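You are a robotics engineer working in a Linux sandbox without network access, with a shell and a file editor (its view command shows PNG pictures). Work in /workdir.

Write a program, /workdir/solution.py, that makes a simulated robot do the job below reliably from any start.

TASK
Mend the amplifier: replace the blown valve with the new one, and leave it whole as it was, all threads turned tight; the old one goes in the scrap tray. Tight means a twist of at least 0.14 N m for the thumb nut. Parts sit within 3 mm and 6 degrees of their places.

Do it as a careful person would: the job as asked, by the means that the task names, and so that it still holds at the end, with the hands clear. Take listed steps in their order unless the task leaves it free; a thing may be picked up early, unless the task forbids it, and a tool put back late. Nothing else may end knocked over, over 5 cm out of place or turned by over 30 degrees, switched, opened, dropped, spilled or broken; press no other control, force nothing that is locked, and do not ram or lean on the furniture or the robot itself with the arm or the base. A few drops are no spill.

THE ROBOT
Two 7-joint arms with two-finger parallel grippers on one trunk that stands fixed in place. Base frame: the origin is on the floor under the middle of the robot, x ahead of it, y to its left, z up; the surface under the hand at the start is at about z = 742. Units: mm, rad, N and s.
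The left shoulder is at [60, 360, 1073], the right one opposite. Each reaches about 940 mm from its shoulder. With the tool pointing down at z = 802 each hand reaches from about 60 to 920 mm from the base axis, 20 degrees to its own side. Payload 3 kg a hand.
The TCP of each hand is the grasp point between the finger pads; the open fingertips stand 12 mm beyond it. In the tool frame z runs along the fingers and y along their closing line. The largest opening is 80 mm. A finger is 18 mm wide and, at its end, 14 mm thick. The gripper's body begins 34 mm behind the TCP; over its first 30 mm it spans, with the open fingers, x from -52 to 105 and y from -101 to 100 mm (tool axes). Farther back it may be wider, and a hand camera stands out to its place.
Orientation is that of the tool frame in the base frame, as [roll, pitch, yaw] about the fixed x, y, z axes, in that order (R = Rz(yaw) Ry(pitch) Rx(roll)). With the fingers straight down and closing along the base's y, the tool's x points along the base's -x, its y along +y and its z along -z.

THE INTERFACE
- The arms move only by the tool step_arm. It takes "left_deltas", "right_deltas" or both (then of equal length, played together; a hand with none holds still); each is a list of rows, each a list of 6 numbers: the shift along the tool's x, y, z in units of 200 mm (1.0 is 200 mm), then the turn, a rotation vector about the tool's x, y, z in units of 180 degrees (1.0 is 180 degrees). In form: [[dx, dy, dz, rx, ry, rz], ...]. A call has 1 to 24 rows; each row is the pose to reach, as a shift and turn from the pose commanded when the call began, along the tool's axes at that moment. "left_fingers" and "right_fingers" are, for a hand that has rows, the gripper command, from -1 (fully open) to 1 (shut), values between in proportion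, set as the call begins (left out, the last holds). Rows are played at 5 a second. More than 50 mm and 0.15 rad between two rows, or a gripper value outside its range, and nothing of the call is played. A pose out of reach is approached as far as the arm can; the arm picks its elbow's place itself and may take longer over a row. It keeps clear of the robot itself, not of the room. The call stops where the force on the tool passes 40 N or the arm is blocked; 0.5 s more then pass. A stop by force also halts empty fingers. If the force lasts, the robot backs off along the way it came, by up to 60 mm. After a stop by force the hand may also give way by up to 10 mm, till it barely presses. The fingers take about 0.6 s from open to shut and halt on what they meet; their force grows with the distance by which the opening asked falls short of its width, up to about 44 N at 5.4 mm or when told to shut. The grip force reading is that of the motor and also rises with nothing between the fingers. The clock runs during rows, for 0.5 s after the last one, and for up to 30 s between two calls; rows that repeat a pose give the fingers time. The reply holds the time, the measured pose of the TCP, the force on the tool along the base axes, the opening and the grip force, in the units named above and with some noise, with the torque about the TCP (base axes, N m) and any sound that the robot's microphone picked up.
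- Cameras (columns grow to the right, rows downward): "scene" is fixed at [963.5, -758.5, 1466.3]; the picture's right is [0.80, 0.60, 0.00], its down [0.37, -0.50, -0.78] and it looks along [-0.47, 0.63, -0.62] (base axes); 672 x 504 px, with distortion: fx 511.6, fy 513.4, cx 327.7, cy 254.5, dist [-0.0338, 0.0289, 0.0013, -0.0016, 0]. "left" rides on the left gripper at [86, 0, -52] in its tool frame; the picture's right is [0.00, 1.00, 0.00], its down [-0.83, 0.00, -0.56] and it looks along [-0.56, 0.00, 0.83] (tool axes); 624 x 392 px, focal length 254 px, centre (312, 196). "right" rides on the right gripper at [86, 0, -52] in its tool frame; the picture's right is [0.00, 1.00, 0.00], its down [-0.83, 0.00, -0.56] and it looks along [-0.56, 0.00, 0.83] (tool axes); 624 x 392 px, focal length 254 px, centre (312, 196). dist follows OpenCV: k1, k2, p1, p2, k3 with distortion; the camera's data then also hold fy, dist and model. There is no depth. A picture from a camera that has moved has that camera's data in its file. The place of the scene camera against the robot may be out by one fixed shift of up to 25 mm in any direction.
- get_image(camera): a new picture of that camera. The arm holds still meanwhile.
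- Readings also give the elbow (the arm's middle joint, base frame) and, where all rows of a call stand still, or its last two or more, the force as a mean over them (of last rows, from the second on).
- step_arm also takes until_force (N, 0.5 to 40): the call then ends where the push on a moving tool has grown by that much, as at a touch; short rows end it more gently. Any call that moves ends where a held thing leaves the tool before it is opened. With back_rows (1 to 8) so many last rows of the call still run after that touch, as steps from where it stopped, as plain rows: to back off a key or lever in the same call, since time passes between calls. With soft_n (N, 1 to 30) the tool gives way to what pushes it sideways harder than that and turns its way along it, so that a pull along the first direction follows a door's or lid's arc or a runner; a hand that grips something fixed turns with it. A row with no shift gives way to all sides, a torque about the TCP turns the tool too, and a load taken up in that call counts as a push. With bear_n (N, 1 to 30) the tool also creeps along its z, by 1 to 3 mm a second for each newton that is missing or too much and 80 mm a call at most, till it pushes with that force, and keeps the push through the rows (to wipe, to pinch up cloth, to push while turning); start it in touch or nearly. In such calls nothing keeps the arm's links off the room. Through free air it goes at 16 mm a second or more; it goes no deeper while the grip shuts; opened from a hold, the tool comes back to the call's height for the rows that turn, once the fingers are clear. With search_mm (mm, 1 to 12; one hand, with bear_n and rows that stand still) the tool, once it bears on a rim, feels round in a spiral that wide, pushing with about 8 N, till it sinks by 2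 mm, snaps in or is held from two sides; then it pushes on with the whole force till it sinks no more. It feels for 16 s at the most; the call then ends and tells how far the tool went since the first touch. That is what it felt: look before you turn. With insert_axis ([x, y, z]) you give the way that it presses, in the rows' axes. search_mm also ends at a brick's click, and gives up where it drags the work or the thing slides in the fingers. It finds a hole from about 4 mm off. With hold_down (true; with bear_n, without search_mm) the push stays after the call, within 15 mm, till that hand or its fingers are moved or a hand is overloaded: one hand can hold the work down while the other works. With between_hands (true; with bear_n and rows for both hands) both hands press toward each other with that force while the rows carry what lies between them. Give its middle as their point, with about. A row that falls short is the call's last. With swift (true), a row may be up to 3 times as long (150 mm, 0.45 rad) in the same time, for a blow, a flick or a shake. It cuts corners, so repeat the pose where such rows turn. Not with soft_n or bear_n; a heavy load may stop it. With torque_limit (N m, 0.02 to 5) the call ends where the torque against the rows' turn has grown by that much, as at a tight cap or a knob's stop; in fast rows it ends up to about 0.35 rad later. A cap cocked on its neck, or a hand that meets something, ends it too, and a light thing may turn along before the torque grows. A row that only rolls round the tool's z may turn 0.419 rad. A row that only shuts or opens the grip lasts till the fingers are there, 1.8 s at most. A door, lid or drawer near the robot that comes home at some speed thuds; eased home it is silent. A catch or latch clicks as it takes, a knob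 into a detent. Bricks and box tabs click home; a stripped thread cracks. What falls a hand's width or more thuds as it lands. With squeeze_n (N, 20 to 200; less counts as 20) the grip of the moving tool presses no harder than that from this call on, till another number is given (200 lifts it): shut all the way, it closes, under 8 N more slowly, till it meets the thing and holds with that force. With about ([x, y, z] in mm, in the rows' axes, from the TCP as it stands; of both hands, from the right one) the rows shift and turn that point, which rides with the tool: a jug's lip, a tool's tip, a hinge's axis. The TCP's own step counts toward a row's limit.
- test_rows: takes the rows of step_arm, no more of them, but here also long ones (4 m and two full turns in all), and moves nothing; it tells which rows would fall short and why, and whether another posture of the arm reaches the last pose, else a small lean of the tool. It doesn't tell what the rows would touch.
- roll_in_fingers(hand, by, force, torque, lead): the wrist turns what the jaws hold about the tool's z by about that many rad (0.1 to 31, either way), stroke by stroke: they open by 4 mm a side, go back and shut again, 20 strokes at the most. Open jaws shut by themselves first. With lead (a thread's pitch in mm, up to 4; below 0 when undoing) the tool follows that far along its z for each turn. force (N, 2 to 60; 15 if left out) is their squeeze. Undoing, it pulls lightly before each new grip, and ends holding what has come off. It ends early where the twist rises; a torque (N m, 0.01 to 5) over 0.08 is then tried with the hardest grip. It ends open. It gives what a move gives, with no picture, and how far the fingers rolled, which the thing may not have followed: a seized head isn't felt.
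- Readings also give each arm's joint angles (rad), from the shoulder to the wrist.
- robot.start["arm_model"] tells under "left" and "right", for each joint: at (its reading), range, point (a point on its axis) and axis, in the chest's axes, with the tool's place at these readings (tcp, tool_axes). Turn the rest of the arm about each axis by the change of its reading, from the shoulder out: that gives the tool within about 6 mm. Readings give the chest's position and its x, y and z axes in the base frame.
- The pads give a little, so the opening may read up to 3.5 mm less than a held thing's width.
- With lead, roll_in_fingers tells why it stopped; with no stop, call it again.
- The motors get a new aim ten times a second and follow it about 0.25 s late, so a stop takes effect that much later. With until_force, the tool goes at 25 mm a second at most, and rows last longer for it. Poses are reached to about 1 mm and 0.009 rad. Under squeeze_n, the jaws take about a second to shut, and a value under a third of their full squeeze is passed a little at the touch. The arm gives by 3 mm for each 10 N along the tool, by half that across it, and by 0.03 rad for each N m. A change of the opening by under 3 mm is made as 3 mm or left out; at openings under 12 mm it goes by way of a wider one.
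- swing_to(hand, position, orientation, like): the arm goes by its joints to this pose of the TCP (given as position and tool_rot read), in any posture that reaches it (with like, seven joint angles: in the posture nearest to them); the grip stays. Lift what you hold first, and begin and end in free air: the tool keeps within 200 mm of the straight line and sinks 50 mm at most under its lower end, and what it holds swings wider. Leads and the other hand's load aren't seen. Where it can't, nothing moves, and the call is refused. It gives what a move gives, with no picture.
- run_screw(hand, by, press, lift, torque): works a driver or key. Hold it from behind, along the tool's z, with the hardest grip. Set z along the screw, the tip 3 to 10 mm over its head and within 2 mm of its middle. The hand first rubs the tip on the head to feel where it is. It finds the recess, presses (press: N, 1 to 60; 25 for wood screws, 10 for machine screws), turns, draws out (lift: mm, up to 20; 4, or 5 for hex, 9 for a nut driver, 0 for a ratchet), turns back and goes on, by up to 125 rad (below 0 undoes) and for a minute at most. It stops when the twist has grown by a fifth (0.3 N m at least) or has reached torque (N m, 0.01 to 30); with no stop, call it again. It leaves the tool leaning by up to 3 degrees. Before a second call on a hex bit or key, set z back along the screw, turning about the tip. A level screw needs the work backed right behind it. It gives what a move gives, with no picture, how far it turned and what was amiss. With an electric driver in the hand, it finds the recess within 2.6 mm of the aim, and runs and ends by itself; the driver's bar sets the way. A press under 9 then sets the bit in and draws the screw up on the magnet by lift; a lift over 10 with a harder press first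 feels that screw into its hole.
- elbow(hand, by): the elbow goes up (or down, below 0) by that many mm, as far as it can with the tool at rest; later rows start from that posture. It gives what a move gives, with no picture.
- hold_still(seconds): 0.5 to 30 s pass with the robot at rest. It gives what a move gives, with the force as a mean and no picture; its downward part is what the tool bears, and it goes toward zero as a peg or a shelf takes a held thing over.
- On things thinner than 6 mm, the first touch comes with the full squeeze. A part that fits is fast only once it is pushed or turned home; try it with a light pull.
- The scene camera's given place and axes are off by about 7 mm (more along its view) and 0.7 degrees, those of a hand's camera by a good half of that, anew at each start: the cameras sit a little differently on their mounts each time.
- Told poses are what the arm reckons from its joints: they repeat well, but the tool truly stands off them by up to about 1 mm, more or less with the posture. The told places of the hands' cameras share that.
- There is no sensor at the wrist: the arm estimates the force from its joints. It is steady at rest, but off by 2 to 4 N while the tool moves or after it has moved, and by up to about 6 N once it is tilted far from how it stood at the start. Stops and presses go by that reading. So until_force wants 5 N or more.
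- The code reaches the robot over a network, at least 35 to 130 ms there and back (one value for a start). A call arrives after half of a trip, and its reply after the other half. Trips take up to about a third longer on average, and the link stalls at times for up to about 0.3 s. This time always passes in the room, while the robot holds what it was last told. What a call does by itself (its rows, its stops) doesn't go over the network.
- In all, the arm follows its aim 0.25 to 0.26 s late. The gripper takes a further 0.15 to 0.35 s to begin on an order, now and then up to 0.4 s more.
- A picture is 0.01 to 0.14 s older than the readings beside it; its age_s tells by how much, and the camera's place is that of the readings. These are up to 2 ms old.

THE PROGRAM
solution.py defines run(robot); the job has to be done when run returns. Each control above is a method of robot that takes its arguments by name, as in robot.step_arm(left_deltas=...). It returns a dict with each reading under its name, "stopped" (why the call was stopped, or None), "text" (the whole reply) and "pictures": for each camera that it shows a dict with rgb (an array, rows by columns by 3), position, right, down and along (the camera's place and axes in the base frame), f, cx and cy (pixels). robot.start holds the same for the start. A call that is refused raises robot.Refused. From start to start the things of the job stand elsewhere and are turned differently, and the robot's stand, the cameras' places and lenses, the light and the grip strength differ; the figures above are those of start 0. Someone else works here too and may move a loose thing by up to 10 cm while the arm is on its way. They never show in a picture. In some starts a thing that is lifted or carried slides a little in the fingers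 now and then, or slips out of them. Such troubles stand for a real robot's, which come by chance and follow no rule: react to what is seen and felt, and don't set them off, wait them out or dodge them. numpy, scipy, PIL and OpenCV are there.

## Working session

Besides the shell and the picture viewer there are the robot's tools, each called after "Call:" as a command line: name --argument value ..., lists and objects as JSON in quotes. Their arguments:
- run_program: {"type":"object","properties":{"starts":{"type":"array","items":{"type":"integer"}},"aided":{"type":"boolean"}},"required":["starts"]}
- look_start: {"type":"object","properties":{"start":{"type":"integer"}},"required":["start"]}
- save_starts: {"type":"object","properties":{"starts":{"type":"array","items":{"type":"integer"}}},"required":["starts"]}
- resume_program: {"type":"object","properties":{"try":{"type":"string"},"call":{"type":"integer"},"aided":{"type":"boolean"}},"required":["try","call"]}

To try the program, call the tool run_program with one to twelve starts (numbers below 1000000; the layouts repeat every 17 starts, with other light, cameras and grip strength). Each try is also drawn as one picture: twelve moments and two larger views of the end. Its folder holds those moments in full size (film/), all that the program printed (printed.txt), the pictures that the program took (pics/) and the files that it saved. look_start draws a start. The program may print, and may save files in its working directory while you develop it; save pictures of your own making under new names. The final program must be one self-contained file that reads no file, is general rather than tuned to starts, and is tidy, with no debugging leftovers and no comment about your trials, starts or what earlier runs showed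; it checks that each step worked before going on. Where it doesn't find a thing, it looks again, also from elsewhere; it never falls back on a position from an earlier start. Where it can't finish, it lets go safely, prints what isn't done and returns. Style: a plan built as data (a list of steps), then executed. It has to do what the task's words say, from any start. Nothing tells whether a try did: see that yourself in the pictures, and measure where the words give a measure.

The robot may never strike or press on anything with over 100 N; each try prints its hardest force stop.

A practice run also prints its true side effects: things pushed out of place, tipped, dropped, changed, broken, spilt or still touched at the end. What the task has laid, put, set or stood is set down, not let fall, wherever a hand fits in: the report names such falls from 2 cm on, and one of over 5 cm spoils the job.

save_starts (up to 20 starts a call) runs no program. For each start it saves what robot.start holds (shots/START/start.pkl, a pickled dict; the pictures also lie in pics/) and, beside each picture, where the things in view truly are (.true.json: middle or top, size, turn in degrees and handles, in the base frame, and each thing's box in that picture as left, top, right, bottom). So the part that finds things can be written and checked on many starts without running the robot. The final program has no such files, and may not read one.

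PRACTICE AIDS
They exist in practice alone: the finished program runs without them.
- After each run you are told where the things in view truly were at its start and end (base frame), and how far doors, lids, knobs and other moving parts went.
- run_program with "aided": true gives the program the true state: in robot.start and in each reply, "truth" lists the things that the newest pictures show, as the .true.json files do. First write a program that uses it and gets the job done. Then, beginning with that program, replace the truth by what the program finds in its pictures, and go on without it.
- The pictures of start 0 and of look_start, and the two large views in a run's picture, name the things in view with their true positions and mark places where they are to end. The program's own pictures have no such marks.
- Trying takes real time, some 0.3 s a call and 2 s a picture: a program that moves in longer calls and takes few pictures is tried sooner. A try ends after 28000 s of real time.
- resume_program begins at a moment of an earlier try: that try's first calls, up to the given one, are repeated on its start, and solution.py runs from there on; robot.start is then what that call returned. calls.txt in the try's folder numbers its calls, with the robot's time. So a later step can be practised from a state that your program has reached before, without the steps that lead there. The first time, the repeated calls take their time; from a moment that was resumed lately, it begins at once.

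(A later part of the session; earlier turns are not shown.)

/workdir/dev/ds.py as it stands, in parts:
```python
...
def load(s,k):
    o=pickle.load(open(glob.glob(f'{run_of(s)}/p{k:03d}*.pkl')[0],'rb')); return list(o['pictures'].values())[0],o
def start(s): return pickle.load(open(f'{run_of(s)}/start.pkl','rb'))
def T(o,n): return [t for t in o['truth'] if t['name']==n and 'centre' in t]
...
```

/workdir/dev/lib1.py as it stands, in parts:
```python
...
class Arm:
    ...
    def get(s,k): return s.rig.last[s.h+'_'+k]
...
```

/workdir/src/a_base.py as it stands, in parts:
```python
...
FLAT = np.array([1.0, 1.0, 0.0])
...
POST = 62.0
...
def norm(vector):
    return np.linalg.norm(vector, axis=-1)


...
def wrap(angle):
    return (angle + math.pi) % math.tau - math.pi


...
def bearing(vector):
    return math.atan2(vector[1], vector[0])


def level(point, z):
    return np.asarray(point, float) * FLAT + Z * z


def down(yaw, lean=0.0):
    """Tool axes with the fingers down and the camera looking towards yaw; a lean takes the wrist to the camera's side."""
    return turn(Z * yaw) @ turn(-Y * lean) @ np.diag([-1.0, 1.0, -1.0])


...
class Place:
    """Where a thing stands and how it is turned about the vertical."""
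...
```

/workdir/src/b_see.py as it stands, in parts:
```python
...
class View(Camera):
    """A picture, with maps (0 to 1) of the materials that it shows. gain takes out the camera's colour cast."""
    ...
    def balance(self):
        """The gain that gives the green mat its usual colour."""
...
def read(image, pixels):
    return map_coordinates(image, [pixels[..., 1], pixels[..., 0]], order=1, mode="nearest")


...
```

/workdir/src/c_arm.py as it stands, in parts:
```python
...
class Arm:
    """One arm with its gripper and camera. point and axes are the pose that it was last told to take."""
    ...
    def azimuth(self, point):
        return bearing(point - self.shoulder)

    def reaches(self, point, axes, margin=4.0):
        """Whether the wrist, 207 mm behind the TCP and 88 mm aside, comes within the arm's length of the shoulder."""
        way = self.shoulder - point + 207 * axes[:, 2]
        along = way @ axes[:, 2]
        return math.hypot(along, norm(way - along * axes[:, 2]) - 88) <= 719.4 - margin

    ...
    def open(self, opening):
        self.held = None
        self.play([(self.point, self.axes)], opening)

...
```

```bash
cd /workdir && cat dev/lib1.py; for f in e5 e6 e7 e8 e9 e10; do echo "#### $f"; cat dev/$f.py; done
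```

```text
import math, pickle, time, re
import numpy as np
import cv2
from scipy.spatial.transform import Rotation as Rot

X,Y,Z=np.eye(3)
def rpy(a): return Rot.from_euler('xyz', a).as_matrix()
def rv(v): return Rot.from_rotvec(v).as_matrix()
def rvec(R): return Rot.from_matrix(R).as_rotvec()
def down(yaw,lean=0.0): return rv(Z*yaw) @ rv(-Y*lean) @ np.diag([-1.,1,-1])
def unit(v):
    v=np.asarray(v,float); return v/np.linalg.norm(v)
def wrap(a): return (a+math.pi)%(2*math.pi)-math.pi
CAMP=np.array([86.,0,-52]); CAMR=np.array([[0,1,0],[-0.8274,0,-0.5616],[-0.5616,0,0.8274]]).T
np.set_printoptions(precision=2,suppress=True,linewidth=200)

class Rig:
    def __init__(s,robot):
        s.r=robot; s.last=robot.start; s.n=0
        s.left=Arm(s,'left'); s.right=Arm(s,'right')
    def call(s,name,**k):
        o=getattr(s.r,name)(**k)
        if 'left_position' in o:
            s.last=o
        for l in o['text'].split('\n'):
            if any(w in l for w in ('sound','heard','microphone','click','thud','crack')): print('   SOUND',l)
        return o
    def pic(s,c,tag=''):
        o=s.call('get_image',camera=c)
        pickle.dump(o,open(f'p{s.n:03d}_{c}_{tag}.pkl','wb')); s.n+=1
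        return o['pictures'][c]
    def T(s,name): return [(t['centre'],t['yaw'],t['tilt']) for t in truth(s.last,name) if 'centre' in t]
class Arm:
    def __init__(s,rig,h):
        s.rig=rig; s.h=h; s.side=1 if h=='left' else -1; s.sh=np.array([60,360*s.side,1073.]); s.sync()
    def get(s,k): return s.rig.last[s.h+'_'+k]
    def pose(s): return np.array(s.get('position'),float), rpy(s.get('tool_rot'))
    def sync(s): s.p,s.R=s.pose()
    def say(s,tag=''):
        o=s.rig.last; p,R=s.pose()
        print(tag,'t',o['clock'],s.h[0],p,'d',p-s.p,'dr',np.degrees(rvec(R@s.R.T)).round(1),'F',s.get('force'),'T',s.get('wrist_torque'),'w',s.get('grip_width'),s.get('finger_force'),(o['stopped'] or '')[:110])
    def play(s,poses,width=None,**k):
        for i in range(0,len(poses),24):
            part=poses[i:i+24]
            rows=[[float(x) for x in np.r_[s.R.T@(p-s.p)/200,rvec(s.R.T@R)/math.pi]] for p,R in part]
            a={s.h+'_deltas':rows}
            if width is not None: a[s.h+'_fingers']=float(np.clip(1-width/40,-1,1))
            o=s.rig.call('step_arm',**a,**k)
            if o['stopped']:
                m=re.search(r'stopped in row (\d+)',o['stopped'])
                if m and "row's line" in o['stopped']:
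                    j=min(int(m.group(1)),len(part))-1; p1,R1=part[j]; d=p1-s.p
                    t=float(np.clip((s.pose()[0]-s.p)@d/max(d@d,1e-9),0,1))
                    s.p,s.R=s.p+d*t,s.R@rv(rvec(s.R.T@R1)*t)
                else: s.sync()
                return o
            s.p,s.R=part[-1]
        return o
    def azim(s,p): return math.atan2(p[1]-s.sh[1],p[0]-s.sh[0])
    def move(s,p,R=None,step=40,astep=0.14,hold=0,**k):
        p=np.asarray(p,float); R=s.R if R is None else R
        ax=np.cross(s.R[:,2],R[:,2]); sw=ax/max(np.linalg.norm(ax),1e-9)*math.atan2(np.linalg.norm(ax),s.R[:,2]@R[:,2])
        tw=rvec((rv(sw)@s.R).T@R)[2]
        q=s.get('joint angles')[6]+s.side*(-tw-(s.azim(p)-s.azim(s.p)))
        if abs(tw)>1.0:
            k2=round((q+0.785)/(2*math.pi)); tw+=s.side*k2*2*math.pi
        n=max(1,math.ceil(np.linalg.norm(p-s.p)/step),math.ceil(math.hypot(np.linalg.norm(sw),tw)/astep))
        poses=[(s.p+(p-s.p)*t,rv(sw*t)@s.R@rv(Z*tw*t)) for t in np.arange(1,n+1)/n]
        return s.play(poses+[poses[-1]]*hold,**k)
    def grip(s,width,**k): return s.play([(s.p,s.R)],width=width,**k)
    def swing(s,p,R,like=None):
        a=dict(hand=s.h,position=[float(x) for x in p],orientation=[float(x) for x in Rot.from_matrix(R).as_euler('xyz')])
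        if like is not None: a['like']=[float(x) for x in like]
        o=s.rig.call('swing_to',**a); s.p,s.R=np.array(p,float),R
        if o['stopped']: s.sync()
        return o
    def pic(s,tag=''): return s.rig.pic(s.h,tag)
def truth(o,name):
    return [x for x in o['truth'] if x['name']==name]
def wrist(sh,p,R):
    c=p-207*R[:,2]; d=sh-c; a=d@R[:,2]; r=np.linalg.norm(d-a*R[:,2]); return math.hypot(a,r-88)
#### e5
def run(robot):
    g=Rig(robot); a=g.left
    n=np.array([902.,234,902]); az=a.azim(n); lean=math.radians(22); half=math.radians(45)
    def T():
        a.pic(); print('      ',min(g.T('thumb nut'),key=lambda t:np.linalg.norm(np.array(t[0])-a.p)))
    a.move(n+Z*15,down(az+half,lean)); a.say(); T()
    a.move(n,step=2,until_force=6); a.say(); T()
    a.move(a.p-Z*1.5); a.say()
    for k in range(32):
        if k: a.grip(0,squeeze_n=25)
        p=a.p; dz=0.25 if k<24 else 0
        if k<21:
            a.play([(p-Z*t*dz,down(az+half-2*half*t,lean)) for t in np.arange(1,13)/12]); print(k,a.get('wrist_torque')[2],a.pose()[0],a.get('force'))
        else:
            tz=[]
            for j in range(6):
                a.play([(p-Z*t*dz,down(az+half-2*half*t,lean)) for t in np.arange(2*j+1,2*j+3)/12]); tz.append(a.get('wrist_torque')[2])
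            print(k,tz,a.pose()[0],a.get('force'),np.degrees(rvec(a.pose()[1]@a.R.T)).round(1)); T()
        if k in(0,1,4): T()
        p=a.p
        a.grip(34)
        a.move(p,down(az+half,lean))
    T(); print(g.T('valve amplifier'))
#### e6
def short(o): return ' | '.join(l.replace('left_','') for l in o['text'].split('\n') if not any(l.startswith(w) for w in ['right_','chest','left_elbow','left joints','left_joint','left_force','left_pos','left_tool','left_mean','left_finger']))
def run(robot):
    g=Rig(robot); a=g.left
    nuts=sorted([np.array(t['centre']) for t in truth(robot.start,'thumb nut')],key=lambda p:-p[1])
    n=nuts[0].copy(); n[2]=901.5; az=a.azim(n)-0.7
    def T():
        a.pic(); return min(g.T('thumb nut'),key=lambda t:np.linalg.norm(np.array(t[0])-a.p))
    a.move(n+Z*50,down(az),width=34); a.move(n,step=10); print(T())
    def stroke(ang,sq,**k):
        a.move(n,down(az+ang/2)); a.grip(0,squeeze_n=sq); t0=a.get('wrist_torque')[2]; ff=a.get('finger_force')
        m=math.ceil(abs(ang)/0.1)
        o=a.play([(n,down(az+ang/2-ang*t)) for t in np.arange(1,m+1)/m],**k); t1=a.get('wrist_torque')[2]; dr=rvec(a.pose()[1]@down(az+ang/2).T)[2]
        g.call('hold_still',seconds=1); t2=a.get('wrist_torque')[2]
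        a.grip(34); t3=a.get('wrist_torque')[2]
        print('stroke',ang,sq,ff,k,'T',t0,t1,t2,t3,'turned',round(math.degrees(dr)),T(),(o['stopped'] or '')[:100])
    stroke(-1.5,30)
    for tq in (0.05,0.1,0.14,0.2):
        a.move(n,down(az))
        o=g.call('roll_in_fingers',hand='left',by=2.0,force=20,torque=tq,lead=1.0); a.sync(); print(tq,short(o),T())
    stroke(-1.5,44); 
    for sq in (20,20,20,30,30,200,200,200): stroke(1.0,sq)
    stroke(-1.5,200); stroke(-0.5,200)
    for tq in (0.1,0.1,0.15,0.2,0.3): stroke(1.5,200,torque_limit=tq)
    for tq in (0.3,0.5,1.0):
        a.move(n,down(az))
        o=g.call('roll_in_fingers',hand='left',by=2.0,force=20,torque=tq,lead=1.0); a.sync(); print(tq,short(o),T())
    a.move(n+Z*50)
#### e7
def run(robot):
    g=Rig(robot); a=g.left
    nuts=sorted([np.array(t['centre']) for t in truth(robot.start,'thumb nut')],key=lambda p:-p[1])
    c=np.array(truth(robot.start,'valve cage')[0]['centre']); yaw=math.radians(truth(robot.start,'valve cage')[0]['yaw'])+math.pi/2
    g.right.move([400,-420,1100],down(0))
    half=math.radians(75)
    for n,spot in zip(nuts,([620,-90],[620,-140])):
        n=n.copy(); n[2]=902; az=a.azim(n)-0.5
        a.move(n+Z*60,down(az-half),width=34); a.move(n,step=10)
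        for k in range(20):
            a.grip(0,squeeze_n=25); p=a.p; dz=2*half/(2*math.pi)
            a.play([(p+Z*t*dz,down(az-half+2*half*t)) for t in np.arange(1,9)/8]); p=a.p
            if k>10:
                z=a.pose()[0][2]; a.move(p+Z*3,hold=1); print(k,a.pose()[0][2]-z)
                if a.pose()[0][2]-z>1.5: break
                a.move(p)
            a.grip(34); a.play([(p,down(az+half-2*half*t)) for t in np.arange(1,9)/8])
        a.move(a.p+Z*15,step=5); a.pic('nutheld')
        a.move(a.p*[1,1,0]+Z*980,down(az)); a.move(spot+[980]); a.pic('park'); a.move(spot+[775]); a.pic('park')
        a.move(spot+[745],step=3,until_force=6); a.say('set'); a.grip(40); a.move(spot+[800]); a.pic('parked'); print(g.T('thumb nut')); a.move(spot+[980])
    c[2]=893
    a.move(c+Z*90,down(yaw),width=66); a.pic('cage')
    a.move(c+Z*50,down(yaw-math.pi/2)); a.move(c,step=10); a.say(); a.grip(0,squeeze_n=30); a.say('cage'); a.pic('cagegrip')
    a.move(c+Z*20,step=4); a.say(); a.pic('cageup'); a.move(c+Z*110,step=15); a.say(); a.pic('cageup'); print(g.T('valve cage'))
    a.move([420,-220,1003]); a.move([420,-220,850]); a.move([420,-220,820],step=3,until_force=6); a.say('set'); a.grip(70); a.move([420,-220,900]); a.pic('cageparked'); print(g.T('valve cage')); a.move([420,-220,1000])
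    c[2]=866
    a.move(c+Z*100,down(yaw),width=50); a.pic('valve')
    a.move(c+Z*40); a.pic('valve'); a.move(c,step=10); a.say(); a.pic('valve')
    a.grip(0,squeeze_n=30); a.say('valve'); a.pic('valvegrip')
    for k in range(8):
        a.move(a.p+Z*3,hold=2); a.say(); a.pic('pull'); print(g.T('blown valve'),g.T('valve amplifier'))
    a.move(c+Z*40); a.pic('socket'); a.move(c+Z*70); a.pic('socket')
#### e8
def run(robot):
    g=Rig(robot); a=g.left
    yaw=math.radians(8); c=np.array([772.,162,0])
    for dx,dy,da in [(0,0,0),(1,0,0),(0,2,0),(-2,0,0),(3,0,0),(0,0,5),(0,0,-10),(0,0,15),(0,0,25)]:
        p=c+[dx,dy,890]; R=down(yaw+math.radians(da))
        a.move(p,R,step=5); a.move(p-Z*30,step=2,until_force=7); z1=a.pose()[0].copy(); f1=a.get('force')
        a.move(a.p-Z*30,step=2,until_force=22); a.pic()
        print((dx,dy,da),z1,f1,'->',a.pose()[0],a.get('force'),a.p[2].round(1),g.T('blown valve'),g.T('valve amplifier'))
        a.move(p,step=4)
#### e9
H=np.array([500,0,1030.]); QA=[.07,.27,.24,2.32,1.8,1.36,-1.04]; QS=[.38,.15,.26,2.07,-.05,.92,-.9]
def axial(a,roll=0): return np.array([-X,-Z*a.side,-Y*a.side]).T@rv(Z*roll)
def run(robot):
    g=Rig(robot); L=g.left; R=g.right
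    def T(n): print('   ',n,g.T(n))
    L.move(L.p*[1,1,0]+Z*1030); L.move([560,200,1060])
    L.swing(H+Y*24,axial(L),QA); L.say('Lswing'); print(L.get('joint angles')); L.pic('old'); T('blown valve')
    R.grip(50); R.swing(H-Y*20+Z*70,down(math.pi/2),QS); R.say('Rswing'); print(R.get('joint angles')); R.pic('old'); g.pic('scene')
    R.move(H-Y*20,step=12,until_force=8); R.say(); R.pic('old')
    R.grip(0,squeeze_n=30); R.say('Rgrip'); L.say(); L.grip(50); R.say(); L.move(L.p+Y*70); R.pic('oldheld'); T('blown valve')
    L.move(L.p+Y*150)
    t=truth(robot.start,'scrap tray'); tp=np.array([514,-182,750.]); ty=math.radians(-24+180)
    Rt=down(ty-math.pi); c=tp+Rt[:,0]*20
    R.move(c+Z*200,Rt); R.pic('tray'); R.move(c+Z*40); R.move(c,step=3,until_force=6); R.say('tray'); R.grip(42); R.move(c+Z*120); R.pic('tray'); T('blown valve')
    v=np.array([582,-348,762.]); 
    R.move(v+Z*150,down(0),width=80); R.pic('new'); print(truth(g.last,'new valve'))
    R.move(v+Z*80,down(math.radians(77+90))); R.pic('new')
#### e10
def run(robot):
    g=Rig(robot); a=g.left; R=a.R; c=np.array([765.,223,912])
    def N(): a.pic(); return min(g.T('thumb nut'),key=lambda t:np.linalg.norm(np.array(t[0])-a.p))
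    a.move(c); print(a.pose()[0],N())
    for dx,dy in [(0,0),(1,0),(2,0),(3,0),(4,0),(-1,0),(-2,0),(-3,0),(0,1.5),(0,2.5),(0,-1.5),(0,-2.5),(0,4)]:
        p=c+[dx,dy,0]; a.move(p+Z*3); a.move(p); p0=a.pose()[0]; a.move(p-Z*12,step=1.5,until_force=6); p1=a.pose()[0]
        a.move(a.p-Z*3,hold=2)
        print((dx,dy),p0,p1,a.pose()[0],a.get('force'),N()); a.move(p)
    a.move(c+[3,1.5,0]); a.move(a.p-Z*12,step=1.5,until_force=6); a.say()
    o=a.play([(a.p,a.R)]*3,bear_n=8,search_mm=5); print(o['text'].split('\n')[-3:]); a.say(); print(N())
```

```bash
cd /workdir && cat dev/e11.py dev/ds.py dev/t1.py dev/t2.py dev/show.py dev/ik.py; ls runs/009_start6 runs/011_start6; cat shots/6/*scene*.true.json | head -c 3000
```

```text
def run(robot):
    g=Rig(robot); L=g.left; R=g.right
    pickle.dump(robot.start,open('start.pkl','wb'))
    c=np.array(truth(robot.start,'valve cage')[0]['centre']); yaw=math.radians(truth(robot.start,'valve cage')[0]['yaw'])+math.pi/2
    nuts=[np.array(t['centre']) for t in truth(robot.start,'thumb nut')]
    v=np.array(truth(robot.start,'new valve')[0]['centre'])
    R.move([400,-400,1100],down(0)); R.pic('board')
    L.move([640,130,1090],down(0)); L.pic('amp')
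    L.move([450,100,1090],down(0)); L.pic('floor')
    R.move([400,-600,1100],down(0)); R.pic('board')
    A=min((L,R),key=lambda a:max(np.linalg.norm((n-a.sh)[:2]) for n in nuts))
    if A is R: L.move([400,400,1100]); R.move([600,-300,1100])
    for d in (0,-0.7,0.7):
        Rt=down(yaw+d); p=c*[1,1,0]+Z*940+Rt[:,0]*35
        if d==0: A.move(p*[1,1,0]+Z*1030,Rt)
        A.move(p,Rt); A.pic('close')
    A.move(A.p*[1,1,0]+Z*1060); A.move([450,A.side*350,1100],down(0))
    if A is R: pass
    R.move(v*[1,1,0]+Z*1000); 
    for d in (-0.8,0.8):
        Rt=down(d); R.move(v*[1,1,0]+Z*850+Rt[:,0]*0,Rt); R.pic('valve')
    t=[x for x in truth(g.last,'scrap tray')]
    R.move(R.p+Z*100)
import glob,pickle,numpy as np
from PIL import Image, ImageDraw
def run_of(s): return glob.glob(f'/workdir/runs/01[34]_start{s}')[0]
def load(s,k):
    o=pickle.load(open(glob.glob(f'{run_of(s)}/p{k:03d}*.pkl')[0],'rb')); return list(o['pictures'].values())[0],o
def start(s): return pickle.load(open(f'{run_of(s)}/start.pkl','rb'))
def T(o,n): return [t for t in o['truth'] if t['name']==n and 'centre' in t]
def sheet(ims,cols,out='/workdir/v/a.png',scale=1,names=None):
    ims=[Image.fromarray(np.ascontiguousarray(i).astype(np.uint8)).convert('RGB') for i in ims]
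    ims=[i.resize((int(i.width*scale),int(i.height*scale)),Image.BICUBIC) for i in ims]
    w=max(i.width for i in ims);h=max(i.height for i in ims)
    W=Image.new('RGB',(w*cols,h*((len(ims)+cols-1)//cols)))
    for k,i in enumerate(ims):
        ImageDraw.Draw(i).text((2,2),str(names[k] if names else k),fill=(255,255,0)); W.paste(i,(w*(k%cols),h*(k//cols)))
    W.save(out)
exec(open('/workdir/src/a_base.py').read()+open('/workdir/src/b_see.py').read())
from ds import *
import time
np.set_printoptions(precision=2,suppress=True,linewidth=200)
def mount(st,h):
    p=np.array(st[h+'_position']); R=Rotation.from_euler('xyz',st[h+'_tool_rot']).as_matrix(); c=st['pictures'][h]
    return dict(c,position=(c['position']-p)@R,right=c['right']@R,down=c['down']@R,along=c['along']@R)
if __name__=='__main__':
  for s in range(17):
    st=start(s); t0=time.time(); pf={h:PadFit(mount(st,h)) for h in('left','right')}; t1=time.time()
    cg=T(st,'valve cage')[0]; A='right' if 'right' in glob.glob(run_of(s)+'/p004*')[0] else 'left'
    amp=find_amp(View(load(s,1)[0],pf['left'].fix)); t2=time.time()
    if amp is None: print(s,'NO AMP'); continue
    e=lambda a:np.r_[a.point[:2]-cg['centre'][:2],math.degrees(a.yaw)-cg['yaw']]
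    si=[(load(s,k)[0],amp_sightings(View(load(s,k)[0],pf[A].fix),amp)) for k in (4,5,6)]
    a2,fix,rms=fit_amp(si,amp,pf[A]); t3=time.time()
    print(s,'pad %.2f %.2f'%(pf['left'].score,pf['right'].score),'coarse',e(amp),'fine',e(a2),[len(p) for _,p in si],'rms %.2f'%rms,(fix-pf[A].fix)*[1,1,1,57,57,57],'t %.1f %.1f %.1f'%(t1-t0,t2-t1,t3-t2))
from t1 import *
ims=[];names=[]
for s in range(17):
    st=start(s); pf=PadFit(mount(st,'right')); pl=PadFit(mount(st,'left')); tv=np.array(T(st,'new valve')[0]['centre']); line=f'{s}'
    tt=[t for k in range(4) for t in T(load(s,k)[1],'scrap tray')][0]; tb=[t for k in range(4) for t in T(load(s,k)[1],'plywood job board')][0]
    V=[View(load(s,k)[0],(pf if k in(0,3) else pl).fix) for k in range(4)]; b=Bench(V)
    line+=f' mat{(b.mat.half*2).round()} board{(b.board.half*2).round()}{(b.board.point-tb["centre"])[:2].round()}'
    for k in (0,7,8):
        v=View(load(s,k)[0],pf.fix); t0=time.time(); sc=[]
        def f(v,p):
            r=fit_valve(v,p); sc.append(round(r[1],2)); return r
        r=search(v,v.dark,tv[2],20,f,.5,lambda p:b.mat.depth(p)>-10)
        line+=f' | {sorted(sc)[::-1][:2]} '+(str(np.r_[(r[0].point-tv)[:2],math.degrees(r[0].yaw)].round(0)) if r else '--')
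        if k==7 and r: ims.append(np.clip(v.sample(v.rgb,grid(r[0].point,(55,30),.5,r[0].yaw))*1.2,0,255)); names.append(s);ims.append(255*v.sample(v.dark,grid(r[0].point,(55,30),.5,r[0].yaw))); names.append(s)
    print(line)
sheet(ims,12,names=names)
import sys,pickle,glob,numpy as np
from PIL import Image, ImageDraw
def load(f):
    o=pickle.load(open(f,'rb')); return list(o['pictures'].values())[0],o
if __name__=='__main__':
    run,cols,scale,gam=sys.argv[1],int(sys.argv[2]),float(sys.argv[3]),float(sys.argv[4]); rest=sys.argv[5:]; crop=None
    if ',' in rest[0]: crop=tuple(int(x) for x in rest[0].split(',')); rest=rest[1:]
    ims=[]
    for k in rest:
        f=glob.glob(f'runs/{run}*/p{int(k):03d}*.pkl')[0]; im=Image.fromarray(load(f)[0]['rgb']).point(lambda v:255*(v/255)**gam)
        if crop: im=im.crop(crop)
        im=im.resize((int(im.width*scale),int(im.height*scale)),Image.BICUBIC); ImageDraw.Draw(im).text((2,2),f.split('/')[-1],fill=(255,255,0)); ims.append(im)
    w=max(i.width for i in ims);h=max(i.height for i in ims)
    W=Image.new('RGB',(w*cols,h*((len(ims)+cols-1)//cols)))
    for k,i in enumerate(ims): W.paste(i,(w*(k%cols),h*(k//cols)))
    W.save('v/a.png')
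import pickle,sys
sys.path.insert(0,'/workdir/dev')
from lib1 import *
M=pickle.load(open('/workdir/shots/0/start.pkl','rb'))['arm_model']
def fk(h,q):
    m=M[h]; R=np.eye(3); t=np.array([0,0,1073.]); P=[];A=[]
    for i in range(7):
        p=np.array(m['point'][i]); a=unit(m['axis'][i]); P.append(R@p+t); A.append(R@a)
        r=rv(a*(q[i]-m['at'][i])); t=t+R@(p-r@p); R=R@r
    return R@np.array(m['tcp'])+t, R@np.array(m['tool_axes']).T, np.array(P),np.array(A)
def ik(h,p,R,q,qn=None):
    q=np.array(q,float); lo,hi=np.array(M[h]['range']).T
    for it in range(300):
        pc,Rc,P,A=fk(h,q); e=np.r_[(p-pc)/300,rvec(R@Rc.T)]
        J=np.vstack([np.cross(A,pc-P).T/300,A.T]); Ji=J.T@np.linalg.inv(J@J.T+1e-4*np.eye(6))
        dq=Ji@e
        if qn is not None and it<200: dq+=0.1*(np.eye(7)-Ji@J)@((np.array(qn)-q)*np.array([1,1,1,1,1,1,0]))
        q=q+dq/max(1,np.abs(dq).max()/0.2)
    return q,np.linalg.norm(e),P
if __name__=='__main__':
    qn=[0.2,0,0.1,2.0,0,1.2,0]
    for H in ([470,0,1020],[520,0,1000],[450,0,950]):
      H=np.array(H,float); print(H)
      for nm,h,p,R in [('Lax up','left',H+Y*22,np.array([Z,-X,-Y]).T),('Lax camfront','left',H+Y*22,np.array([X,Z,-Y]).T),('Lax camback','left',H+Y*22,np.array([-X,-Z,-Y]).T),('Lax down','left',H+Y*22,np.array([-Z,X,-Y]).T),('Rax up','right',H-Y*22,np.array([Z,X,Y]).T),('Rside','right',H-Y*20,down(math.pi/2))]:
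        q,e,P=ik(h,p,R,[0.2,0,0.1,2,0,1.2,-0.5],qn); print('  ',nm,q,round(e,4),'elbow',P[3].round(),'wrist',P[5].round())
runs/009_start6:
calls.txt
film
film.png
p000_left_nutheld.pkl
p001_left_park.pkl
p002_left_park.pkl
p003_left_parked.pkl
p004_left_nutheld.pkl
p005_left_park.pkl
p006_left_park.pkl
p007_left_parked.pkl
p008_left_cage.pkl
p009_left_cagegrip.pkl
p010_left_cageup.pkl
p011_left_cageup.pkl
p012_left_cageparked.pkl
p013_left_valve.pkl
p014_left_valve.pkl
p015_left_valve.pkl
p016_left_valvegrip.pkl
p017_left_pull.pkl
p018_left_pull.pkl
p019_left_pull.pkl
p020_left_pull.pkl
p021_left_pull.pkl
p022_left_pull.pkl
p023_left_pull.pkl
p024_left_pull.pkl
p025_left_socket.pkl
p026_left_socket.pkl
pics
printed.txt
solution.py

runs/011_start6:
calls.txt
film
film.png
p000_left_old.pkl
p001_right_old.pkl
p002_scene_.pkl
p003_right_old.pkl
p004_right_oldheld.pkl
p005_right_tray.pkl
p006_right_tray.pkl
p007_right_new.pkl
p008_right_new.pkl
pics
printed.txt
solution.pycat: 'shots/6/*scene*.true.json': No such file or directory
```

View /workdir/start0/pics/000_scene.png

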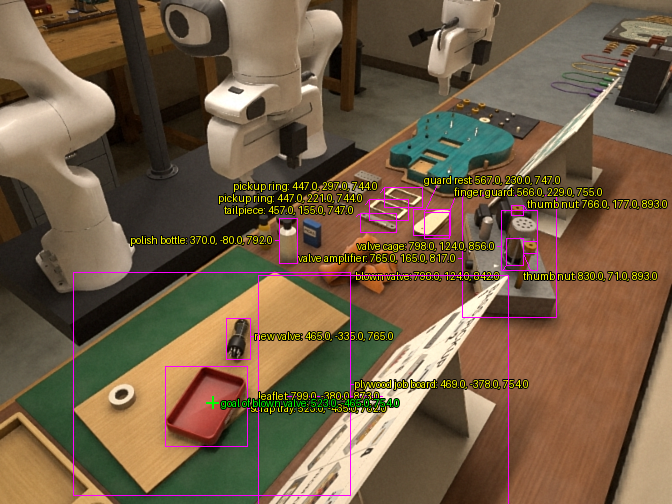

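```bash
cd /workdir && python dev/show.py 009 3 0.85 0.8 0 3 8 9 11 12 13 16 25 && cp v/a.png v/b.png && python dev/show.py 011 3 0.85 0.8 0 1 3 4 5 6 7 8 2; cat runs/009_start6/printed.txt | cut -c1-220 | head -70
```

```text
11 0.0
12 0.0
13 0.0
14 3.2000000000000455
set t 129.2 l [621.  -89.8 757.2] d [0. 0. 0.] dr [0. 0. 0.] F [0.9, -0.1, 2.6] T [0.13, 0.26, 0.09] w 20.5 20.5 stopped in row 8 (left hand): the force on the tool changed by as much as was asked; the commanded pose now
[([620.0, -90.0, 748.0], -146.0, 0), ([782.0, 100.0, 893.0], -82.0, 0)]
11 0.0
12 0.0
13 0.0
14 2.7999999999999545
set t 261.1 l [ 619.5 -140.4  757.2] d [0. 0. 0.] dr [0. 0. 0.] F [1.1, 0.1, 2.8] T [-0.01, 0.09, 0.12] w 20.5 21.1 stopped in row 9 (left hand): the force on the tool changed by as much as was asked; the commanded pose 
[([620.0, -90.0, 748.0], -146.0, 0), ([619.0, -141.0, 748.0], -155.0, 0)]
 t 272.2 l [773.4 160.6 893.2] d [-0.6 -0.4  0.2] dr [0.3 0.2 0.1] F [-0.1, -0.2, 3.3] T [0.11, -0.05, 0.3] w 65.5 0.0 
cage t 273.9 l [773.4 160.6 893.4] d [-0.6 -0.4  0.4] dr [0.3 0.1 0.1] F [0.0, -0.2, 3.3] T [0.11, -0.04, 0.31] w 45.5 26.8 
 t 275.6 l [773.2 160.8 914. ] d [-0.8 -0.2  1. ] dr [0.3 0.1 0.1] F [0.3, -0.4, 1.8] T [0.1, 0.18, -0.08] w 45.5 27.7 
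 t 277.5 l [ 773.4  160.7 1003.8] d [-0.6 -0.3  0.8] dr [0.3 0.2 0.1] F [1.1, -0.7, 1.3] T [0.12, 0.11, -0.18] w 45.5 27.0 
[([773.0, 161.0, 966.0], -82.0, 0)]
set t 284.6 l [ 420.4 -220.3  835.4] d [0. 0. 0.] dr [0. 0. 0.] F [-1.3, 0.3, 2.0] T [0.04, 0.12, 0.17] w 45.5 27.3 stopped in row 7 (left hand): the force on the tool changed by as much as was asked; the commanded pose 
[([420.0, -219.0, 798.0], -83.0, 0)]
 t 294.4 l [771.7 162.9 865.2] d [-2.3  1.9 -0.8] dr [-0.2  0.1  0.4] F [-0.9, 0.6, 2.1] T [-0.01, -0.09, -0.03] w 49.5 0.0 
valve t 296.2 l [771.8 161.9 865.2] d [-2.2  0.9 -0.8] dr [-0.2  0.1  0.4] F [1.1, -0.5, 2.4] T [-0.29, -0.05, 0.0] w 28.5 26.4 
 t 297.5 l [771.6 161.9 865.3] d [-2.4  0.9 -3.7] dr [-0.2  0.1  0.4] F [2.9, -1.0, -2.3] T [-0.31, -0.12, 0.0] w 28.5 26.8 
[([773.0, 162.0, 842.0], -82.0, 1)] [([760.0, 212.0, 817.0], -82.0, 0)]
 t 298.8 l [771.8 161.9 865.3] d [-2.2  0.9 -6.7] dr [-0.1  0.4  0.4] F [1.4, -1.2, -6.2] T [-0.33, 0.0, 0.07] w 28.5 26.7 
[([773.0, 162.0, 842.0], -82.0, 1)] [([760.0, 212.0, 817.0], -82.0, 0)]
 t 300.2 l [771.3 161.9 866.6] d [-2.7  0.9 -8.4] dr [-0.2  0.5  0.4] F [0.6, -0.8, -8.8] T [-0.26, -0.22, -0.01] w 28.5 27.1 
[([773.0, 162.0, 843.0], -82.0, 1)] [([760.0, 212.0, 817.0], -82.0, 0)]
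 t 301.5 l [770.9 161.9 868.5] d [-3.1  0.9 -9.5] dr [-0.2  0.5  0.4] F [1.2, -2.8, -10.6] T [-0.26, -0.02, -0.08] w 28.5 26.9 
[([773.0, 162.0, 845.0], -82.0, 1)] [([760.0, 212.0, 817.0], -82.0, 0)]
   SOUND heard: pop
 t 302.9 l [771.5 162.6 880.1] d [-2.5  1.6 -0.9] dr [0.  0.4 0.4] F [-0.3, -0.7, 2.3] T [-0.02, -0.03, -0.06] w 28.5 26.7 
[([773.0, 162.0, 856.0], -82.0, 1)] [([760.0, 212.0, 817.0], -82.0, 0)]
 t 304.2 l [771.5 162.6 883.3] d [-2.5  1.6 -0.7] dr [0.  0.4 0.4] F [-0.4, 1.2, 2.3] T [-0.2, -0.05, -0.08] w 28.5 26.7 
[([773.0, 162.0, 860.0], -82.0, 1)] [([760.0, 212.0, 817.0], -82.0, 0)]
 t 305.6 l [771.6 162.6 886. ] d [-2.4  1.6 -1. ] dr [0.  0.4 0.4] F [-0.1, 0.6, 2.4] T [-0.03, 0.12, -0.16] w 28.5 26.8 
[([773.0, 162.0, 862.0], -82.0, 1)] [([760.0, 212.0, 817.0], -82.0, 0)]
 t 306.9 l [771.3 162.6 889. ] d [-2.7  1.6 -1. ] dr [0.  0.4 0.4] F [-1.6, 0.0, 1.7] T [-0.05, -0.11, -0.14] w 28.5 26.6 
[([773.0, 162.0, 865.0], -82.0, 1)] [([760.0, 212.0, 817.0], -82.0, 0)]
```

View /workdir/v/b.png

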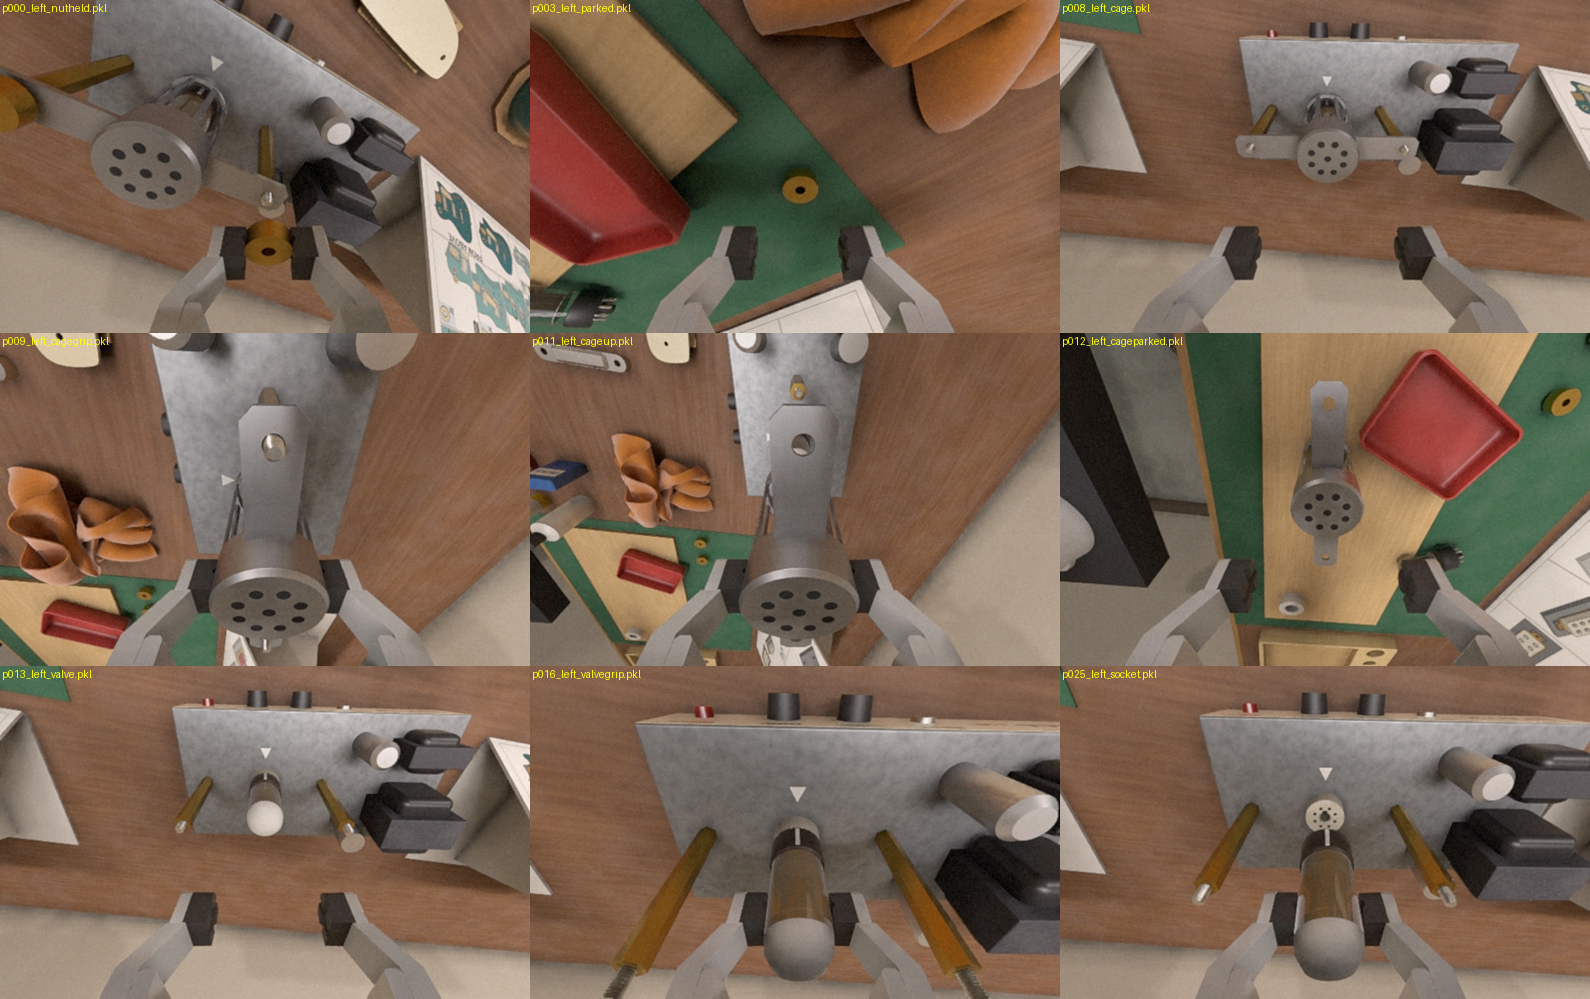

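View /workdir/v/a.png

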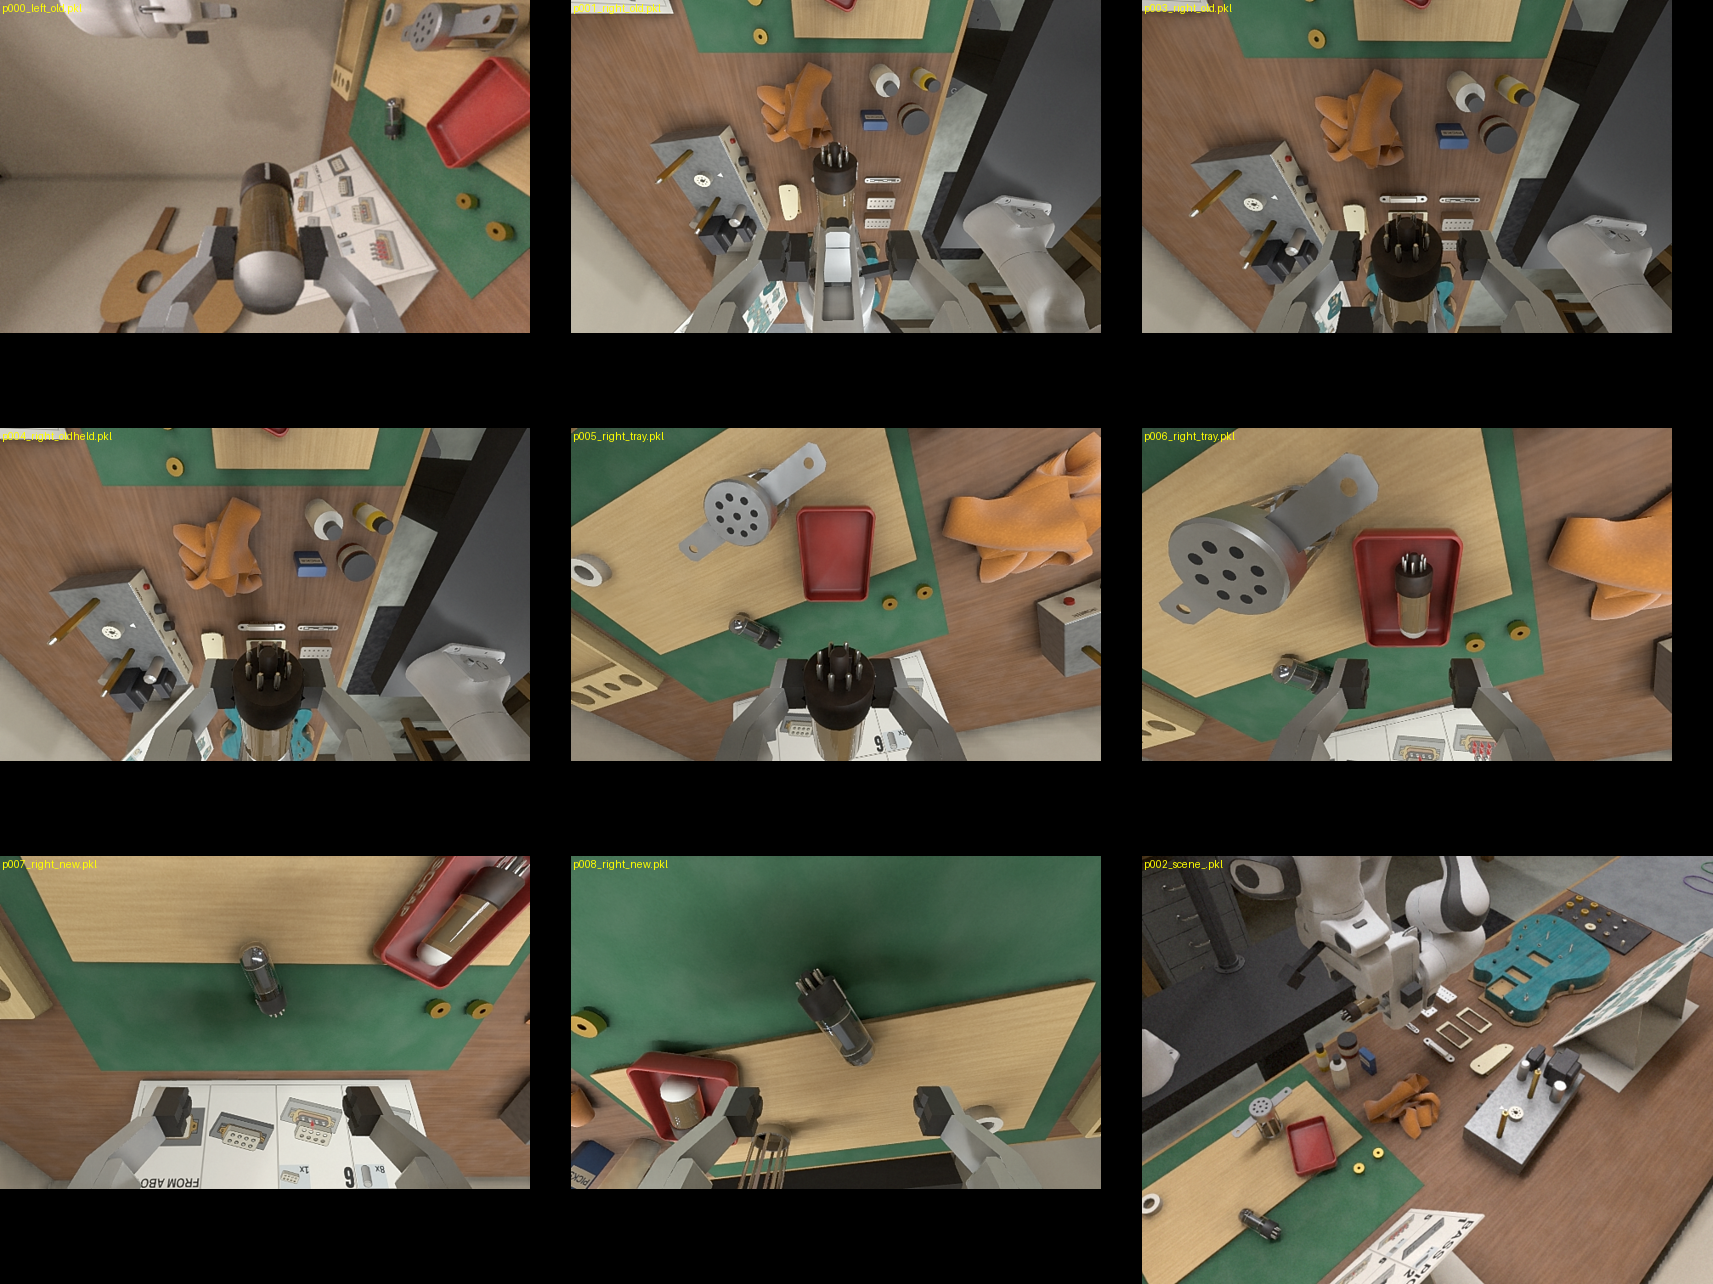

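```bash
cd /workdir/dev && cat > t3.py <<'EOF'
from t1 import *
exec(open('/workdir/src/c_arm.py').read())
class R: pass
for s in range(17):
    st=start(s); r=R(); r.start=st; arms=[Arm(r,h) for h in('left','right')]
    cg=T(st,'valve cage')[0]; amp=Place(level(cg['centre'],0),math.radians(cg['yaw']))
    A=min(arms,key=lambda a:max(norm((amp(X*k*POST)-a.shoulder)*FLAT) for k in(1,-1)))
    d=lambda p:norm((p-A.shoulder)*FLAT)
    top=max([z for z in range(860,1100,2) if A.reaches(amp(Z*z),down(0),2)],default=0)
    out=[]
    for k in (1,-1):
        G=amp([k*POST,0,895]); az=A.azimuth(G)
        for lean,half in [(0,75),(8,60),(12,50),(16,45),(20,40),(24,35)]:
            ok=all(A.reaches(G+Z*20-7*down(az+a,math.radians(lean))[:,2],down(az+a,math.radians(lean))) for a in np.radians([-half,0,half]))
            if ok: break
        out.append((round(d(G)),lean,half,round(math.degrees(wrap(bearing(amp.point-G)-az-math.pi)))))
    lf=[(np.round(t['centre']),t.get('size'),t.get('yaw')) for k in range(4) for t in T(load(s,k)[1],'leaflet')]
    u={tuple(a):(b,c) for a,b,c in lf}
    print(s,A.name,amp.point[:2],cg['yaw'],'sock',round(d(amp.point)),'top',top,out,[(a[:2],b) for a,b in u.items()][:2])
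EOF
python t3.py; cat > t4.py <<'EOF'
from t1 import *
rows=[]
for s in range(17):
    st=start(s)
    for h,k in (('right',0),('left',2)):
        v=View(load(s,k)[0],np.zeros(6)); lg=lambda c:np.r_[np.log(c[0]/c[1]),np.log(c[1]/c[2])]
        mat=v.rgb[v.green>.9]; tab=v.rgb[v.table>.9]
        f=np.r_[v.rgb[365:388,40:100].reshape(-1,3),v.rgb[365:388,524:584].reshape(-1,3)]
        print(s,h,len(mat),lg(np.median(mat,0)+4) if len(mat) else None,len(tab),lg(np.median(tab,0)+4),v.balance())
EOF
python t4.py
```

```text
0 left [798. 124.] -59.0 sock 775 top 1072 [(823, 12, 50, -38), (730, 0, 75, 136)] []
1 left [774. 111.] -78.0 sock 756 top 1098 [(790, 0, 75, -55), (726, 0, 75, 117)] []
2 left [730. -13.] -125.0 sock 767 top 1096 [(763, 0, 75, -91), (776, 0, 75, 80)] []
3 left [777.  95.] -116.0 sock 764 top 1098 [(761, 0, 75, -91), (773, 0, 75, 80)] []
4 left [801. 114.] -80.0 sock 781 top 1050 [(812, 8, 60, -58), (754, 0, 75, 114)] []
5 left [735.  -1.] -111.0 sock 766 top 1098 [(776, 0, 75, -78), (761, 0, 75, 92)] []
6 left [774. 161.] -82.0 sock 741 top 1098 [(768, 0, 75, -62), (719, 0, 75, 109)] []
7 right [ 778. -159.] -107.0 sock 745 top 1098 [(714, 0, 75, -118), (781, 0, 75, 54)] []
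8 left [809. 130.] -63.0 sock 784 top 1040 [(828, 12, 50, -43), (742, 0, 75, 131)] []
9 right [ 794. -101.] -79.0 sock 778 top 1060 [(772, 0, 75, -94), (790, 0, 75, 77)] []
10 left [766. 231.] -67.0 sock 718 top 1098 [(754, 0, 75, -53), (686, 0, 75, 119)] [((np.float64(799.0), np.float64(-180.0)), ([420.0, 193.0, 265.0], -90.0))]
11 right [713. -79.] -104.0 sock 711 top 1098 [(675, 0, 75, -123), (750, 0, 75, 49)] []
12 right [725. -55.] -87.0 sock 731 top 1098 [(711, 0, 75, -107), (757, 0, 75, 64)] []
13 right [ 742. -115.] -130.0 sock 724 top 1098 [(672, 0, 75, -147), (779, 0, 75, 28)] []
14 right [750. -73.] -94.0 sock 747 top 1098 [(722, 0, 75, -112), (777, 0, 75, 59)] []
15 left [732. 199.] -87.0 sock 691 top 1098 [(711, 0, 75, -69), (676, 0, 75, 101)] [((np.float64(799.0), np.float64(-180.0)), ([420.0, 193.0, 265.0], -90.0))]
16 left [858. 277.] -44.0 sock 802 top 932 [(852, 20, 40, -35), (754, 0, 75, 139)] []
0 right 37087 [-0.49  0.41] 34001 [0.37 0.37] [1.01 1.   1.04]
0 left 14515 [-0.49  0.43] 67788 [0.35 0.38] [1.01 1.   1.06]
1 right 32384 [-0.48  0.37] 35200 [0.37 0.36] [1. 1. 1.]
1 left 18808 [-0.44  0.36] 89457 [0.37 0.31] [0.96 1.   0.99]
2 right 33553 [-0.52  0.31] 43559 [0.31 0.27] [1.04 1.   0.94]
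2 left 9672 [-0.54  0.32] 62630 [0.3  0.26] [1.06 1.   0.95]
3 right 28370 [-0.46  0.41] 36726 [0.38 0.37] [0.98 1.   1.04]
3 left 15447 [-0.47  0.4 ] 70253 [0.36 0.34] [0.99 1.   1.03]
4 right 25800 [-0.49  0.37] 47443 [0.35 0.34] [1.01 1.   1.  ]
4 left 21849 [-0.53  0.33] 63413 [0.29 0.3 ] [1.05 1.   0.96]
5 right 34206 [-0.5   0.42] 34074 [0.35 0.38] [1.02 1.   1.05]
5 left 15158 [-0.46  0.42] 63532 [0.33 0.36] [0.98 1.   1.05]
6 right 35410 [-0.54  0.33] 35657 [0.32 0.33] [1.07 1.   0.96]
6 left 16767 [-0.43  0.32] 89025 [0.37 0.29] [0.95 1.   0.95]
7 right 26803 [-0.51  0.37] 56142 [0.34 0.32] [1.03 1.   1.  ]
7 left 7386 [-0.48  0.38] 72851 [0.33 0.33] [1.   1.   1.01]
8 right 28250 [-0.41  0.44] 44641 [0.27 0.32] [0.93 1.   1.07]
8 left 15568 [-0.42  0.41] 68276 [0.38 0.37] [0.94 1.   1.04]
9 right 46778 [-0.47  0.36] 69837 [0.37 0.32] [0.99 1.   0.99]
9 left 7352 [-0.49  0.32] 76815 [0.34 0.26] [1.01 1.   0.95]
10 right 27828 [-0.5   0.43] 18257 [0.38 0.43] [1.02 1.   1.06]
10 left 20478 [-0.43  0.43] 57804 [0.41 0.41] [0.95 1.   1.06]
11 right 29209 [-0.5   0.38] 46613 [0.34 0.34] [1.02 1.   1.01]
11 left 10778 [-0.54  0.34] 61049 [0.28 0.29] [1.06 1.   0.97]
12 right 33388 [-0.46  0.41] 41724 [0.36 0.36] [0.98 1.   1.04]
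12 left 10834 [-0.42  0.42] 68181 [0.39 0.36] [0.94 1.   1.05]
13 right 38935 [-0.48  0.36] 54800 [0.34 0.32] [1.   1.   0.99]
13 left 5435 [-0.51  0.39] 71254 [0.34 0.32] [1.04 1.   1.02]
14 right 32577 [-0.46  0.37] 46904 [0.34 0.32] [0.98 1.   1.  ]
14 left 9029 [-0.49  0.35] 65827 [0.32 0.28] [1.01 1.   0.98]
15 right 37355 [-0.52  0.33] 23346 [0.37 0.36] [1.04 1.   0.96]
15 left 24016 [-0.51  0.32] 59032 [0.31 0.27] [1.03 1.   0.95]
16 right 39457 [-0.56  0.35] 27592 [0.31 0.35] [1.08 1.   0.98]
16 left 24768 [-0.5   0.35] 64290 [0.32 0.32] [1.02 1.   0.98]
```

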